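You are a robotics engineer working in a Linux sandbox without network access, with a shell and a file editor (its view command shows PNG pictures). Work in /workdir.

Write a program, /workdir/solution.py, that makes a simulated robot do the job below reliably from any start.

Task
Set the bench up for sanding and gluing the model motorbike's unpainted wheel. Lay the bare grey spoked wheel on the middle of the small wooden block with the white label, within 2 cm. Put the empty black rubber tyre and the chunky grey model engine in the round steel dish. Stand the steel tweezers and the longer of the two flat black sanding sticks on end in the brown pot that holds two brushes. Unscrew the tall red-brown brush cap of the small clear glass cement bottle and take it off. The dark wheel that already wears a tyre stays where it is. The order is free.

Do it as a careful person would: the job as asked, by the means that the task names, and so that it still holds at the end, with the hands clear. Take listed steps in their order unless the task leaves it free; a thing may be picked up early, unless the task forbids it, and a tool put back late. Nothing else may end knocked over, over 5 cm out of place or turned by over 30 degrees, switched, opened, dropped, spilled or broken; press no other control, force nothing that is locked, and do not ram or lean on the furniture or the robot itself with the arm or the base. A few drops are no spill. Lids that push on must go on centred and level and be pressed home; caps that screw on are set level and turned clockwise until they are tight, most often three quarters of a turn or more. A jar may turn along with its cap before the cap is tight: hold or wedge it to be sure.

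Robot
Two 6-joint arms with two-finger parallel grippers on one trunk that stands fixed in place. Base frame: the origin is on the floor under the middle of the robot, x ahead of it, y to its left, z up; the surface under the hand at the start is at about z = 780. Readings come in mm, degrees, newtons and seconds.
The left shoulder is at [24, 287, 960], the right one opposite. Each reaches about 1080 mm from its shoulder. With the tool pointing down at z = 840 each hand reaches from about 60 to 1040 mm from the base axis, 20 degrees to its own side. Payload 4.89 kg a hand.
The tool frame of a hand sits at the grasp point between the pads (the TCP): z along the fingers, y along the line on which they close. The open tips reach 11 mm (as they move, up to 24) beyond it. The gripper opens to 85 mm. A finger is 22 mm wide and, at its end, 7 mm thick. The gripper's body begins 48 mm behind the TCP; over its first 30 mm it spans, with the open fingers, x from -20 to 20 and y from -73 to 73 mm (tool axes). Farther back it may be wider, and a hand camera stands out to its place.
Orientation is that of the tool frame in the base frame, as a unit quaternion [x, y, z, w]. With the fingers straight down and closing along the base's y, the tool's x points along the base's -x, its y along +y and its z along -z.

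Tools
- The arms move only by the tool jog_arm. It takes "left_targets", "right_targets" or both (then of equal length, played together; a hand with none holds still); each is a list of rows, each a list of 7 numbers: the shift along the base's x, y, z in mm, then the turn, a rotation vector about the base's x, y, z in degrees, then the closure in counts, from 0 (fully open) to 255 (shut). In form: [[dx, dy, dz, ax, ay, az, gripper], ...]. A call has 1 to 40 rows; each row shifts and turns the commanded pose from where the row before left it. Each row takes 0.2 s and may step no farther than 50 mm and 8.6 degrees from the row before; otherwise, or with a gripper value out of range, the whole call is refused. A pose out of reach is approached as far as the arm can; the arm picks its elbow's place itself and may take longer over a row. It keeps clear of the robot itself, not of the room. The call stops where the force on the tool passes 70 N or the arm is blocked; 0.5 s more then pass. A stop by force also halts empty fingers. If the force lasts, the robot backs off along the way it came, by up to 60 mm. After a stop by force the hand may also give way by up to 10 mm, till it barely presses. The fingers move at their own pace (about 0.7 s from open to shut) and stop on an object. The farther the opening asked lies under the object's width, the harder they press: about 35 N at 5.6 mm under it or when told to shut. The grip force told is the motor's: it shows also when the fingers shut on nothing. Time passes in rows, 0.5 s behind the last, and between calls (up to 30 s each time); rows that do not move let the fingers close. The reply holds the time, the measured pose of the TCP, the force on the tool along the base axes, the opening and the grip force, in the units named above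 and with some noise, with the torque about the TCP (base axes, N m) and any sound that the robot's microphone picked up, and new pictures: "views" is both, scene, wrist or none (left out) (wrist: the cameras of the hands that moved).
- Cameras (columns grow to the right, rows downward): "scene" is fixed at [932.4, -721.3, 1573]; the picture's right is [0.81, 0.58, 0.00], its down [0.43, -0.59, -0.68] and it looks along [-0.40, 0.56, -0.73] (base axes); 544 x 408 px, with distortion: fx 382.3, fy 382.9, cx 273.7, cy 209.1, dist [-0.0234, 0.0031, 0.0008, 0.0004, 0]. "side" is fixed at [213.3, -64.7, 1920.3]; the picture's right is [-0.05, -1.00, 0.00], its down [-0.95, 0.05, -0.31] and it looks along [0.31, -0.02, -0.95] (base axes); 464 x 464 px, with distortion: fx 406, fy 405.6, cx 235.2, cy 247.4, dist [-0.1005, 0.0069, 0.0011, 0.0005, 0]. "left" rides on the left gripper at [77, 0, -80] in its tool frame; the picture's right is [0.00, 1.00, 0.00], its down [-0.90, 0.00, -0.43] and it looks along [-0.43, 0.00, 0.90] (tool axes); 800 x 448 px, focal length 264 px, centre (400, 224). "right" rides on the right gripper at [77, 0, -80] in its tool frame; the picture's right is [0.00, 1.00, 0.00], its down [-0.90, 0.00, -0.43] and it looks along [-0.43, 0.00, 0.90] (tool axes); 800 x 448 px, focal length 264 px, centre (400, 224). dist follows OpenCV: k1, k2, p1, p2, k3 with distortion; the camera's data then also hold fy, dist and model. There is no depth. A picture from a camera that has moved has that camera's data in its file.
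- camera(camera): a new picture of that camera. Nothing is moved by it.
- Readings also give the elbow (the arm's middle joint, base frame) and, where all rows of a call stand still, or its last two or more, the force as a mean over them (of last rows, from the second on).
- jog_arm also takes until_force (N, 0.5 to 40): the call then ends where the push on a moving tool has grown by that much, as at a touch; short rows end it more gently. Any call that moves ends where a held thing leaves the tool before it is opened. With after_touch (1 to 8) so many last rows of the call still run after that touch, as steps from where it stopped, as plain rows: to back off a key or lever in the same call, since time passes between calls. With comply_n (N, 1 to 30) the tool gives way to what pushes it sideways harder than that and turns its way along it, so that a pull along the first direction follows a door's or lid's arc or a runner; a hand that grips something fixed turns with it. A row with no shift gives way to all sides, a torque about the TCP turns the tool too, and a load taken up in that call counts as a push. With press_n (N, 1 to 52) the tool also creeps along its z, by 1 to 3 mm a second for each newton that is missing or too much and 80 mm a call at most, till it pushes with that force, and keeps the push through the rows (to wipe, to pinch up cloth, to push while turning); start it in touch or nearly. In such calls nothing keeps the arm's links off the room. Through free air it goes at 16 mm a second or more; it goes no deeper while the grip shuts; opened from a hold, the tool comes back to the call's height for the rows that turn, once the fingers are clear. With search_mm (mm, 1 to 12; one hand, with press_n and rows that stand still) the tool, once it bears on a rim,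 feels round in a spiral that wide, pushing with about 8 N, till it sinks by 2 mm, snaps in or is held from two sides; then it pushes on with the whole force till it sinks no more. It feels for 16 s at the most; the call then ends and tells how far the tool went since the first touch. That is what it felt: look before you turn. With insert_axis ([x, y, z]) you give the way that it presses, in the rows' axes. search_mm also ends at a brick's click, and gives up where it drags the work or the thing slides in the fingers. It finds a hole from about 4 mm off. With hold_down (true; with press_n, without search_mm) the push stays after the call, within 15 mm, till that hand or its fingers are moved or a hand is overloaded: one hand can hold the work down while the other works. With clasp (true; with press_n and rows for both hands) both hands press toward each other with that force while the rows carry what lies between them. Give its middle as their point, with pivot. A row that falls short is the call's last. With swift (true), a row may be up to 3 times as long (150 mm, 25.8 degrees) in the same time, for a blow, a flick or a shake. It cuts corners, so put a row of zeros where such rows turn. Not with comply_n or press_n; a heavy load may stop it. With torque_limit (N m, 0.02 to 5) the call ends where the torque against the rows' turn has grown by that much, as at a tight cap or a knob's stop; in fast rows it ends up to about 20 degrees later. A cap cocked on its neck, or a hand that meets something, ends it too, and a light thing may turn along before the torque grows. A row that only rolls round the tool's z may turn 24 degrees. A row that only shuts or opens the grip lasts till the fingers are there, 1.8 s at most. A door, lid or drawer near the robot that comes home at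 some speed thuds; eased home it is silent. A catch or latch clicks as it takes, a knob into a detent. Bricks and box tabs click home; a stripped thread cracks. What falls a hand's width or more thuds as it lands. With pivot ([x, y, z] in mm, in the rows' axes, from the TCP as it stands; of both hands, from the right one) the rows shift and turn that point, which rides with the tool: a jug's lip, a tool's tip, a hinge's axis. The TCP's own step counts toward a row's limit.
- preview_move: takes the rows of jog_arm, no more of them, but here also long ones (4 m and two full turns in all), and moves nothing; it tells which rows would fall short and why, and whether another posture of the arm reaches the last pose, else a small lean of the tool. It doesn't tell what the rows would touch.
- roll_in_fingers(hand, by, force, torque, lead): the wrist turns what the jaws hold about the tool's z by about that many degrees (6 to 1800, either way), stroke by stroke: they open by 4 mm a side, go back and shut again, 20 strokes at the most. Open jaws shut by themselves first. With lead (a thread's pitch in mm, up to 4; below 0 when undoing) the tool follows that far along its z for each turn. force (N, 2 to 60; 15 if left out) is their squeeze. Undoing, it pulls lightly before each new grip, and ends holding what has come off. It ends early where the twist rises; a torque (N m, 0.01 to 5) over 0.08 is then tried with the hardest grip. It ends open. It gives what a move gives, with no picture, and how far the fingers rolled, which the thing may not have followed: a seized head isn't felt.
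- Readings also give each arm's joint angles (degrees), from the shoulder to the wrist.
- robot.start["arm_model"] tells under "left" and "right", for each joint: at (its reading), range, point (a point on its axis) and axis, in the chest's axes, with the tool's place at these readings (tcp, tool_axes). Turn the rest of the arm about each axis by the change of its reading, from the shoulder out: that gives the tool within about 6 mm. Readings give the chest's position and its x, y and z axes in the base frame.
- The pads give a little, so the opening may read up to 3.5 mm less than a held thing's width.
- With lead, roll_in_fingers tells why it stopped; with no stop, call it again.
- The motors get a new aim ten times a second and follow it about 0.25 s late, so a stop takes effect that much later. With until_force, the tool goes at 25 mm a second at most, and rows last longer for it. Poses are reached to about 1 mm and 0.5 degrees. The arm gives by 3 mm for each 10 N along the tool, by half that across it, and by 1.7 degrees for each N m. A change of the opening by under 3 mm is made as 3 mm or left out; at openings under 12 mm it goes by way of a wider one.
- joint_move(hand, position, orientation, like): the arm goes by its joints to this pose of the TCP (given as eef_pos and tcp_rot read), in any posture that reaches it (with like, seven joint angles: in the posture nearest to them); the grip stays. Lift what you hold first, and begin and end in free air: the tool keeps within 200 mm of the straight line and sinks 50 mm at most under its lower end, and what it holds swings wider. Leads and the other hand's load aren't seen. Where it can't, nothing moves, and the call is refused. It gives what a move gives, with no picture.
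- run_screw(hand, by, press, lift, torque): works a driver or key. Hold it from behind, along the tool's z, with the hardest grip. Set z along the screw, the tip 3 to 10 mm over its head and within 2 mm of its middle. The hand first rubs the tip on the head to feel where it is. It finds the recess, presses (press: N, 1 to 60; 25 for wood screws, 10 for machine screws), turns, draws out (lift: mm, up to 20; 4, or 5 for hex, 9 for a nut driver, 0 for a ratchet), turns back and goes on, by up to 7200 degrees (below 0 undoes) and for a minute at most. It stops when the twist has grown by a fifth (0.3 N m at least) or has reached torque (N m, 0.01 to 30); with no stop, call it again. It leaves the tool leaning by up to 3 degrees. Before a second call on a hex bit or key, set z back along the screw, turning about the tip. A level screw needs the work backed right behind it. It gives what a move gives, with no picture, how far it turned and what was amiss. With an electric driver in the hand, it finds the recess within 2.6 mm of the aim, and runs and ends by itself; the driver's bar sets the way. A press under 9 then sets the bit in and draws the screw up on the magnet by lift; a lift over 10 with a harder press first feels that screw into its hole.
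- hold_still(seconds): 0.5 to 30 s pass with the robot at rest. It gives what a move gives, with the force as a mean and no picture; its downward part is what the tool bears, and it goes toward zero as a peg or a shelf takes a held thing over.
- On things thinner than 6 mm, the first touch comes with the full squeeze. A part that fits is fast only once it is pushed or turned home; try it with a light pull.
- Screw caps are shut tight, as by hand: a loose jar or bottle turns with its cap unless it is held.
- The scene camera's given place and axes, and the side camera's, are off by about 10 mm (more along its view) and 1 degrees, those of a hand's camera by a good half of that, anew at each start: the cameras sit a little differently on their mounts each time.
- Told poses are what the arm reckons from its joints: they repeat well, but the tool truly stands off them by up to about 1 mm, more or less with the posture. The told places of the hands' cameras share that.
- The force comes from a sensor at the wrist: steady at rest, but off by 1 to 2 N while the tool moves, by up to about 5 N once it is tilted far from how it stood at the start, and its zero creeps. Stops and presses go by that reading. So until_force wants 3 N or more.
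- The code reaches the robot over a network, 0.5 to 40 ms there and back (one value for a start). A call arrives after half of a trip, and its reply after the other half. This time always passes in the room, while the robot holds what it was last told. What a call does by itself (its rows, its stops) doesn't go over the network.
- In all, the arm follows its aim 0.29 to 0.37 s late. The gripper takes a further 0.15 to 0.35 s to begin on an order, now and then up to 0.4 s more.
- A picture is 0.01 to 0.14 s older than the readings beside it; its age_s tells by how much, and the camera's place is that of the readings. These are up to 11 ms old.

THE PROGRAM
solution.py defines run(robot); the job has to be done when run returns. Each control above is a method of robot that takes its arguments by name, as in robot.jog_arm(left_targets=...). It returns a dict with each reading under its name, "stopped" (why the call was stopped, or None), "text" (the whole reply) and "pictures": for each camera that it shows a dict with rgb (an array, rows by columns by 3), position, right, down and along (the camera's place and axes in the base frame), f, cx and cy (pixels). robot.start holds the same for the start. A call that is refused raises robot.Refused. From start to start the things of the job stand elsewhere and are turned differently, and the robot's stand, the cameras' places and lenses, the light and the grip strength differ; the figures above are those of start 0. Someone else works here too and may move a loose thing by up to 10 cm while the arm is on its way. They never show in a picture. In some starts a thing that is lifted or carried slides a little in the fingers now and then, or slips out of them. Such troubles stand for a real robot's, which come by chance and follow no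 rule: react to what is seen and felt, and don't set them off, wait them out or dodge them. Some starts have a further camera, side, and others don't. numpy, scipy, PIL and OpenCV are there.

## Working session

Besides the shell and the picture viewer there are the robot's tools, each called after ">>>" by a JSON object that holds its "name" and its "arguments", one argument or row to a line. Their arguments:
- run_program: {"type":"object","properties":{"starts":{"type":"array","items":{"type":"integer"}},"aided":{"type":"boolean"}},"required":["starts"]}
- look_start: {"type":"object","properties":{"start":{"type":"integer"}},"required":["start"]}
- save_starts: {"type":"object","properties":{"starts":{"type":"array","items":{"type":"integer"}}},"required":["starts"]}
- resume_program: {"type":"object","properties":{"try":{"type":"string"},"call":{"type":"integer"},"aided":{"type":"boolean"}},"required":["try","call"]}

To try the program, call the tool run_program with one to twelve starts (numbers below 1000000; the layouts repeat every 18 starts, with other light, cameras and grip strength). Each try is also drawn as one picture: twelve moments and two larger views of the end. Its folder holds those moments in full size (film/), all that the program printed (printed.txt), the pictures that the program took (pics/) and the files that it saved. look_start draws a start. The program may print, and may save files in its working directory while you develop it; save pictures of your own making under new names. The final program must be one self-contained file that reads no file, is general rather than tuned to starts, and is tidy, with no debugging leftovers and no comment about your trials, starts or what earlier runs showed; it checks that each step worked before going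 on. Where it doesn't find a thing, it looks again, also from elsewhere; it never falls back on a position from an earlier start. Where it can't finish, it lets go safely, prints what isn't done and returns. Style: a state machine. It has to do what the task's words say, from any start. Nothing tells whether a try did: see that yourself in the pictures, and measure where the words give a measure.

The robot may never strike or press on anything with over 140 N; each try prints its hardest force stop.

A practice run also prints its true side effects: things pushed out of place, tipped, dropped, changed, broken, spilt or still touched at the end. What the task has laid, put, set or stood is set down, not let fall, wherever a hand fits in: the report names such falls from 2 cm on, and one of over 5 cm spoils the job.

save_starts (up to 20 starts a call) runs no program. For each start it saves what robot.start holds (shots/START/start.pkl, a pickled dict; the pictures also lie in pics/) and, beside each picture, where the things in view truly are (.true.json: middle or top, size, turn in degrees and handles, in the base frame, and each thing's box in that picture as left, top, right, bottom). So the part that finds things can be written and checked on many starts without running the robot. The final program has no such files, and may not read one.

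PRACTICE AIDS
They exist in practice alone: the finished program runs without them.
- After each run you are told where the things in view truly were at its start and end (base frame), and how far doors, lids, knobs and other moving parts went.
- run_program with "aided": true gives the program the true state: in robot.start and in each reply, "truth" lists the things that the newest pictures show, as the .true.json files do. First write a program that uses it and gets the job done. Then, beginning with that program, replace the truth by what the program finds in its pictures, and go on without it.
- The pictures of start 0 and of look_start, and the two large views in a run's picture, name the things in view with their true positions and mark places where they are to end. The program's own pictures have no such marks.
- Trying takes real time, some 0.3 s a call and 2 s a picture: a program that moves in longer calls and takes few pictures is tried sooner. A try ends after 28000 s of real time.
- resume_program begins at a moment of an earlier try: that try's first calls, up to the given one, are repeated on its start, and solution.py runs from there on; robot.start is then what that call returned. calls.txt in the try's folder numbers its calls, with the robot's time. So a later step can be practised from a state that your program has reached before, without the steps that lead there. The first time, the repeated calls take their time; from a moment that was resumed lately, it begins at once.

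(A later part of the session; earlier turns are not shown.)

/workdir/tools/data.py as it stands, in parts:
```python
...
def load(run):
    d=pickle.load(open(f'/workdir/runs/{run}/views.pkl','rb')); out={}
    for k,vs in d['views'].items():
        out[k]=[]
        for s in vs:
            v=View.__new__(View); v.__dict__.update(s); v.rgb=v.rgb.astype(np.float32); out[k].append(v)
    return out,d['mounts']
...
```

View /workdir/view/ends.png

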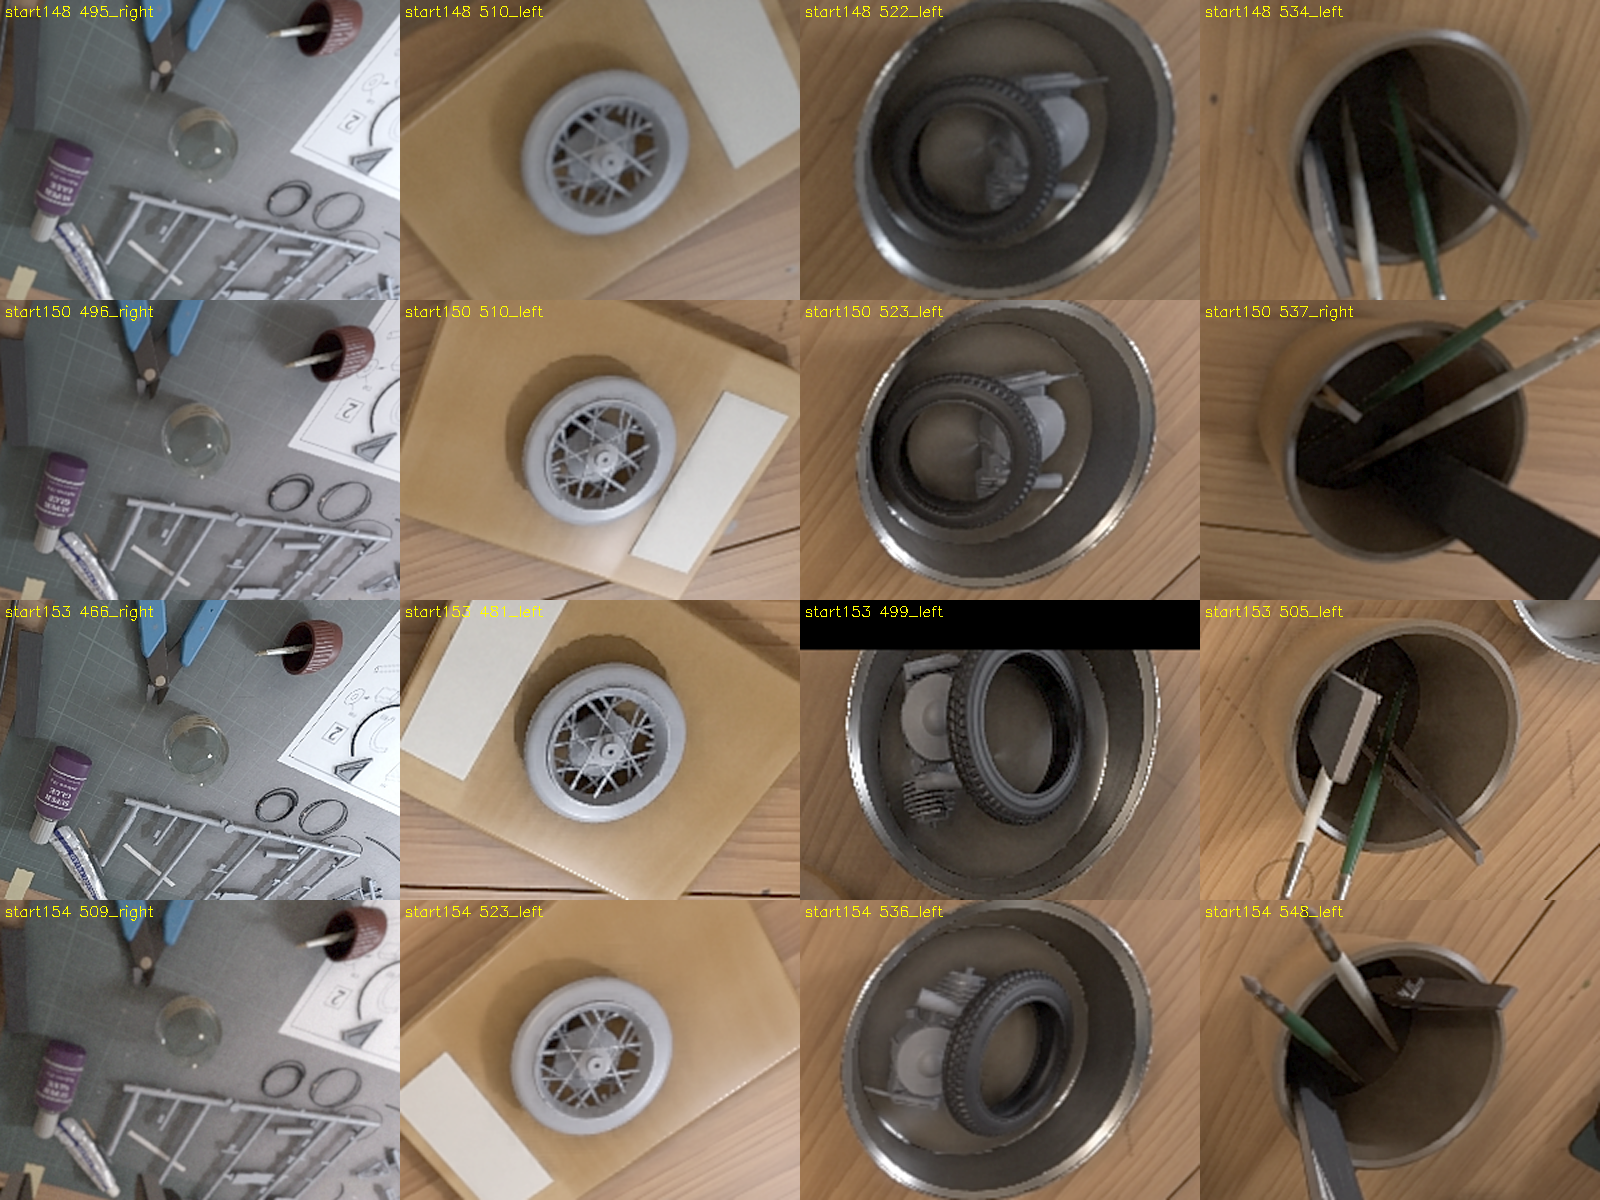

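>>> {"name": "run_program", "arguments": {
  "starts": [167,187,188]
}}

```text
start 167: the program ran to its end; ended at 652 s after 475 calls; force stops 0; side effects: none; picture: runs/041_start167/film.png
truly, at the start (base frame, mm): grey spoked wheel middle [780.0, 76.0, 791.0], turned -75.0 degrees; wooden display base middle [471.0, 448.0, 789.0], turned 155.0 degrees; black rubber tyre middle [787.0, 222.0, 790.0]; dish top [351.0, 37.0, 794.0], turned -102.0 degrees; grey model engine middle [671.0, 135.0, 796.0], turned -133.0 degrees; steel tweezers middle [726.0, -13.0, 788.0], turned -155.0 degrees; brush pot middle [408.0, -106.0, 822.0], turned -104.0 degrees; broad sanding stick middle [802.0, -200.0, 785.0], turned -154.0 degrees; glass cement bottle middle [829.0, -88.0, 806.0], turned -94.0 degrees; lamp head middle [740.0, 518.0, 1173.0], turned to 0.0 degrees (shut -25.0, open 45.0); green paint brush middle [414.0, -125.0, 848.0], turned -14.0 degrees; timer dial middle [575.0, -285.0, 828.0], turned to 0.0 degrees (shut 0.0, open 355.0); white paint brush middle [393.0, -119.0, 848.0], turned -15.0 degrees; kitchen timer middle [575.0, -285.0, 797.0], turned -90.0 degrees; right mouse button middle [656.0, -185.0, 810.0], turned to -0.0 degrees (shut 0.0, open 2.0); left mouse button middle [653.0, -150.0, 810.0], turned to -0.0 degrees (shut 0.0, open 2.0)
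truly, at the end (base frame, mm): grey spoked wheel middle [471.0, 449.0, 803.0], turned -45.0 degrees; wooden display base middle [471.0, 448.0, 789.0], turned 155.0 degrees; black rubber tyre middle [346.0, 40.0, 814.0]; dish top [351.0, 37.0, 794.0], turned -102.0 degrees; grey model engine middle [365.0, 24.0, 807.0], turned -131.0 degrees; steel tweezers middle [430.0, -120.0, 840.0], turned 135.0 degrees; brush pot middle [408.0, -106.0, 822.0], turned -104.0 degrees; broad sanding stick middle [379.0, -97.0, 855.0], turned 162.0 degrees; glass cement bottle middle [828.0, -88.0, 806.0], turned -93.0 degrees; wooden stirrer middle [557.0, 655.0, 781.0], turned -88.0 degrees; yellow paint brush middle [592.0, 640.0, 782.0], turned -96.0 degrees; blue paint brush middle [631.0, 665.0, 783.0], turned -85.0 degrees; pencil middle [600.0, -525.0, 784.0], turned -2.0 degrees; red paint brush middle [666.0, 655.0, 782.0], turned -92.0 degrees; magnifying glass middle [650.0, -650.0, 789.0], turned -20.0 degrees
truly, parts that move: lamp head turns from -25 (shut) to 45 (open) degrees: 0 at the start, 0 to 0 on the way, 0 at the end; timer dial turns from 0 (shut) to 355 (open) degrees: 0 at the start, 0 to 0 on the way, 0 at the end; right mouse button turns from 0 (shut) to 2 (open) degrees: -0 at the start, -0 to -0 on the way, -0 at the end; left mouse button turns from 0 (shut) to 2 (open) degrees: -0 at the start, -0 to -0 on the way, -0 at the end; tweezer leg turns from 0 (shut) to 6 (open) degrees: -0 at the start, -0 to 1.7 on the way, -0 at the end; scroll wheel turns from 0 (shut) to 360 (open) degrees: 0 at the start, 0 to 0 on the way, 0 at the end; nipper handle turns from 0 (shut) to 18 (open) degrees: -0 at the start, -0 to -0 on the way, -0 at the end
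The job is done.

start 187: the program ran to its end; ended at 622 s after 466 calls; force stops 0; side effects: none; picture: runs/041_start187/film.png
truly, at the start (base frame, mm): grey spoked wheel middle [730.0, 26.0, 791.0], turned -75.0 degrees; wooden display base middle [269.0, 194.0, 789.0], turned 46.0 degrees; black rubber tyre middle [737.0, 172.0, 790.0]; dish top [230.0, 8.0, 794.0], turned 90.0 degrees; grey model engine middle [722.0, -71.0, 796.0], turned -89.0 degrees; steel tweezers middle [592.0, 45.0, 788.0], turned 3.0 degrees; brush pot middle [274.0, -380.0, 822.0], turned 43.0 degrees; broad sanding stick middle [752.0, -250.0, 785.0], turned -154.0 degrees; glass cement bottle middle [779.0, -138.0, 806.0], turned -94.0 degrees; timer dial middle [525.0, -335.0, 828.0], turned to 0.0 degrees (shut 0.0, open 355.0); tweezer leg middle [584.0, 39.0, 788.0], turned to -0.0 degrees (shut 0.0, open 6.0); lamp head middle [690.0, 468.0, 1173.0], turned to 0.0 degrees (shut -25.0, open 45.0); instruction sheet middle [607.0, 25.0, 783.0], its own corners [[452.0, 118.0, 780.0], [467.0, -89.0, 780.0], [761.0, -68.0, 783.0], [746.0, 139.0, 784.0]], 100% lying open; right mouse button middle [606.0, -235.0, 810.0], turned to -0.0 degrees (shut 0.0, open 2.0); left mouse button middle [603.0, -200.0, 810.0], turned to -0.0 degrees (shut 0.0, open 2.0); narrow sprue middle [648.0, 257.0, 787.0], turned -90.0 degrees
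truly, at the end (base frame, mm): grey spoked wheel middle [269.0, 195.0, 803.0], turned -85.0 degrees; wooden display base middle [269.0, 194.0, 789.0], turned 46.0 degrees; black rubber tyre middle [222.0, 17.0, 814.0]; dish top [230.0, 8.0, 794.0], turned 90.0 degrees; grey model engine middle [240.0, 4.0, 807.0], turned -107.0 degrees; brush pot middle [274.0, -380.0, 822.0], turned 43.0 degrees; broad sanding stick middle [270.0, -393.0, 851.0], turned -59.0 degrees; glass cement bottle middle [779.0, -138.0, 806.0], turned -94.0 degrees; wooden stirrer middle [507.0, 605.0, 781.0], turned -88.0 degrees; yellow paint brush middle [542.0, 590.0, 782.0], turned -96.0 degrees; pencil middle [550.0, -575.0, 784.0], turned -2.0 degrees; white paint brush middle [294.0, -379.0, 848.0], turned 127.0 degrees; blue paint brush middle [581.0, 615.0, 783.0], turned -85.0 degrees; green paint brush middle [288.0, -373.0, 846.0], turned 123.0 degrees; magnifying glass middle [600.0, -700.0, 789.0], turned -20.0 degrees; red paint brush middle [616.0, 605.0, 782.0], turned -92.0 degrees
truly, parts that move: timer dial turns from 0 (shut) to 355 (open) degrees: 0 at the start, 0 to 0 on the way, 0 at the end; tweezer leg turns from 0 (shut) to 6 (open) degrees: -0 at the start, -0 to 1.3 on the way, -0 at the end; lamp head turns from -25 (shut) to 45 (open) degrees: 0 at the start, 0 to 0 on the way, 0 at the end; right mouse button turns from 0 (shut) to 2 (open) degrees: -0 at the start, -0 to -0 on the way, -0 at the end; left mouse button turns from 0 (shut) to 2 (open) degrees: -0 at the start, -0 to -0 on the way, -0 at the end; scroll wheel turns from 0 (shut) to 360 (open) degrees: 0 at the start, 0 to 0 on the way, 0 at the end; nipper handle turns from 0 (shut) to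 18 (open) degrees: -0 at the start, -0 to -0 on the way, -0 at the end; turntable switch turns from 0 (shut) to 24 (open) degrees: -0 at the start, -0 to -0 on the way, -0 at the end
The job is done.

start 188: the program ran to its end; ended at 685 s after 511 calls; force stops 0; side effects: none; picture: runs/041_start188/film.png
truly, at the start (base frame, mm): grey spoked wheel middle [640.0, -73.0, 788.0], turned -142.0 degrees; wooden display base middle [546.0, 179.0, 789.0], turned -107.0 degrees; black rubber tyre middle [886.0, 122.0, 790.0]; dish top [439.0, -46.0, 794.0], turned 69.0 degrees; grey model engine middle [750.0, 54.0, 796.0], turned 33.0 degrees; steel tweezers middle [797.0, -86.0, 788.0], turned 50.0 degrees; brush pot middle [362.0, -297.0, 822.0], turned -83.0 degrees; broad sanding stick middle [902.0, -300.0, 785.0], turned -154.0 degrees; glass cement bottle middle [929.0, -188.0, 806.0], turned -94.0 degrees; green paint brush middle [375.0, -312.0, 848.0], turned 8.0 degrees; white paint brush middle [353.0, -315.0, 848.0], turned 7.0 degrees; timer dial middle [675.0, -385.0, 828.0], turned to 0.0 degrees (shut 0.0, open 355.0); kitchen timer middle [675.0, -385.0, 797.0], turned -90.0 degrees; black computer mouse middle [730.0, -269.0, 801.0], turned -87.0 degrees; right mouse button middle [756.0, -285.0, 810.0], turned to -0.0 degrees (shut 0.0, open 2.0); left mouse button middle [753.0, -250.0, 810.0], turned to -0.0 degrees (shut 0.0, open 2.0)
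truly, at the end (base frame, mm): grey spoked wheel middle [546.0, 179.0, 803.0], turned -122.0 degrees; wooden display base middle [546.0, 179.0, 789.0], turned -107.0 degrees; black rubber tyre middle [447.0, -56.0, 814.0]; dish top [439.0, -46.0, 794.0], turned 69.0 degrees; grey model engine middle [429.0, -38.0, 807.0], turned 51.0 degrees; brush pot middle [362.0, -297.0, 822.0], turned -83.0 degrees; broad sanding stick middle [390.0, -293.0, 855.0], turned 24.0 degrees; glass cement bottle middle [930.0, -189.0, 806.0], turned -92.0 degrees; white paint brush middle [354.0, -315.0, 848.0], turned 7.0 degrees; green paint brush middle [374.0, -312.0, 848.0], turned 8.0 degrees
truly, parts that move: timer dial turns from 0 (shut) to 355 (open) degrees: 0 at the start, 0 to 0 on the way, 0 at the end; right mouse button turns from 0 (shut) to 2 (open) degrees: -0 at the start, -0 to -0 on the way, -0 at the end; left mouse button turns from 0 (shut) to 2 (open) degrees: -0 at the start, -0 to -0 on the way, -0 at the end; lamp head turns from -25 (shut) to 45 (open) degrees: 0 at the start, 0 to 0 on the way, 0 at the end; tweezer leg turns from 0 (shut) to 6 (open) degrees: -0 at the start, -0 to 4 on the way, -0 at the end; scroll wheel turns from 0 (shut) to 360 (open) degrees: 0 at the start, 0 to 0 on the way, 0 at the end; nipper handle turns from 0 (shut) to 18 (open) degrees: -0 at the start, -0 to -0 on the way, -0 at the end; turntable switch turns from 0 (shut) to 24 (open) degrees: -0 at the start, -0 to -0 on the way, -0 at the end
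hold_bottle: the hands can't meet at the bottle
The job is done.
```

```bash
cd /workdir && python3 tools/ends.py 041_start167 828 -88 471 448 351 37 408 -106 041_start187 779 -138 269 194 230 8 274 -380 041_start188 930 -189 546 179 439 -46 362 -297
python3 - <<'EOF'
import glob,json,numpy as np,cv2
from PIL import Image
rows=[]
for run,P in (('041_start187',[274,-380,850]),('041_start188',[362,-297,850])):
    fs=sorted(glob.glob(f'/workdir/runs/{run}/pics/*t.json'),key=lambda f:int(f.split('/')[-1].split('_')[0]))[-4:]; row=[]
    for f in fs:
        c=json.load(open(f)); d=np.array(P)-c['position']; w=d@c['along']; x,y=int(400+c['f']*(d@c['right'])/w)+150,int(224+c['f']*(d@c['down'])/w)+150
        im=cv2.copyMakeBorder(np.array(Image.open(f[:-4]+'png').convert('RGB')),150,150,150,150,0)[y-90:y+90,x-90:x+90]
        row.append(np.clip((cv2.resize(im,(400,400),interpolation=cv2.INTER_CUBIC)/255.)**0.55*255,0,255).astype(np.uint8))
    rows.append(np.hstack(row))
Image.fromarray(np.vstack(rows)).save('/workdir/view/pots.png')
EOF
```

```text
(no output)
```

View /workdir/view/ends.png

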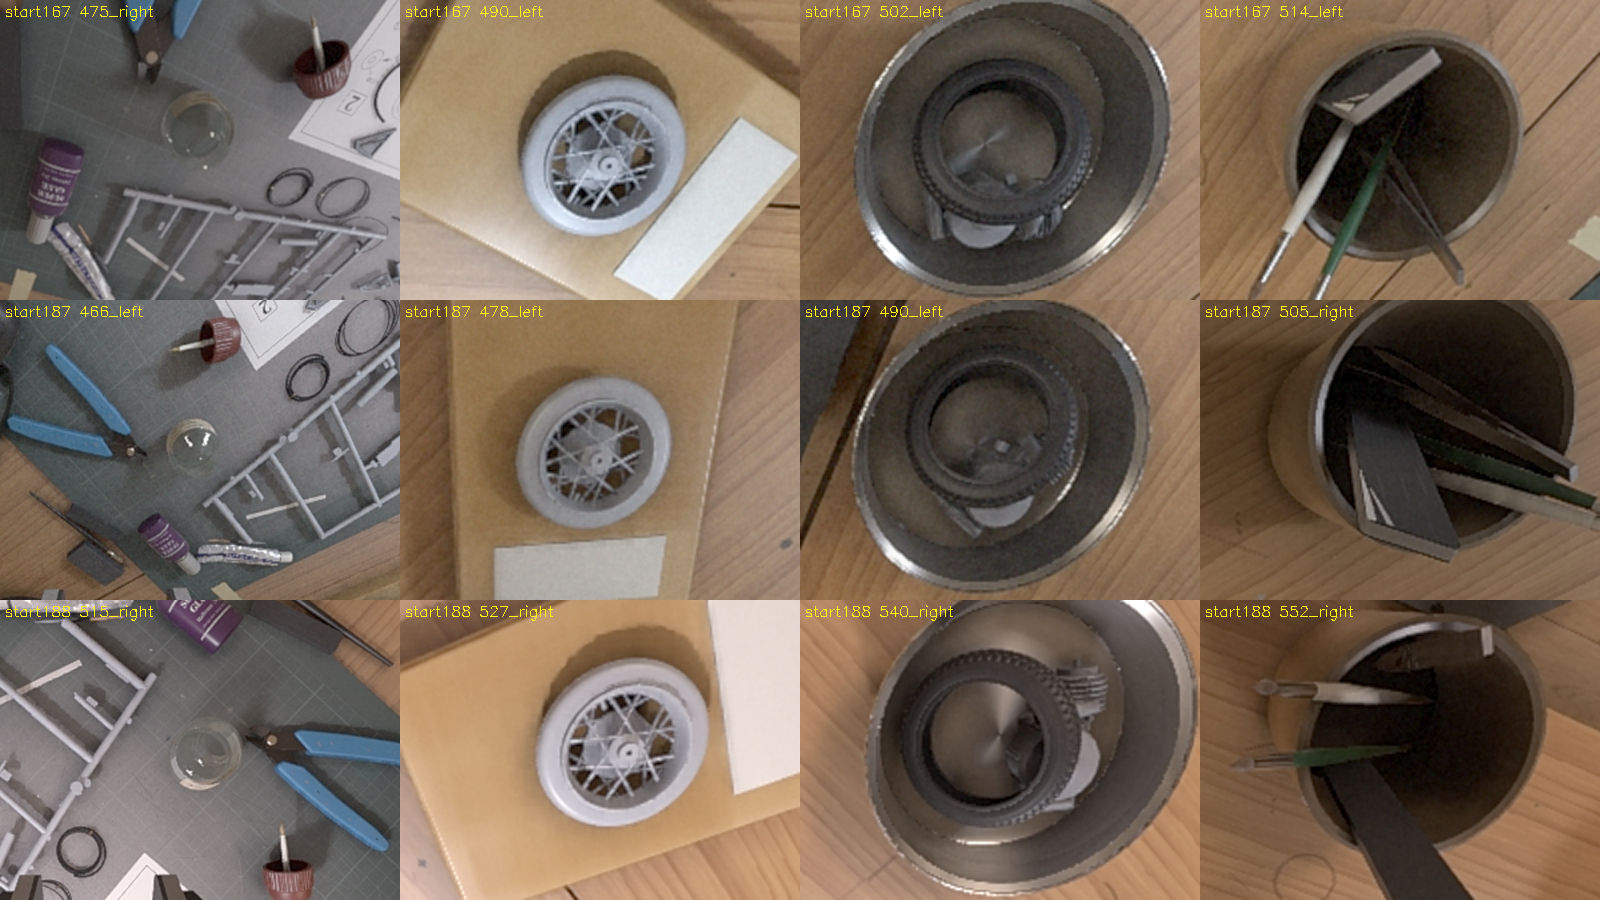

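View /workdir/view/pots.png

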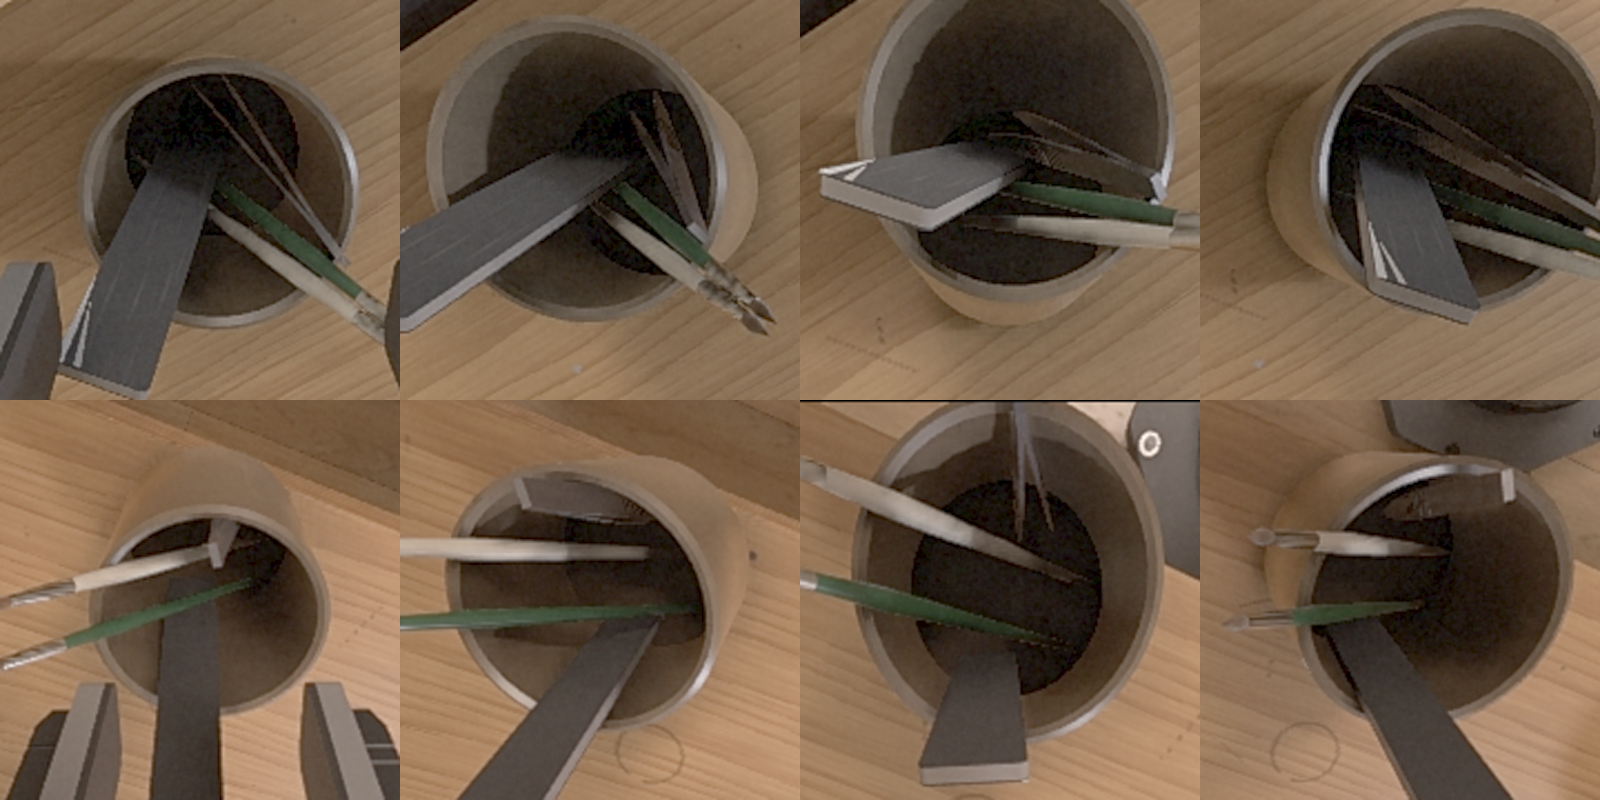

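```bash
cd /workdir && md5sum solution.py old/final_candidate_1.py && wc -l solution.py && python3 -m py_compile solution.py && grep -nE "open\(|pickle|truth|imwrite|np\.save|np\.load" solution.py | head
```

```text
aa330a5efc239b96634fa256dd8757d3  solution.py
aa330a5efc239b96634fa256dd8757d3  old/final_candidate_1.py
1896 solution.py
```

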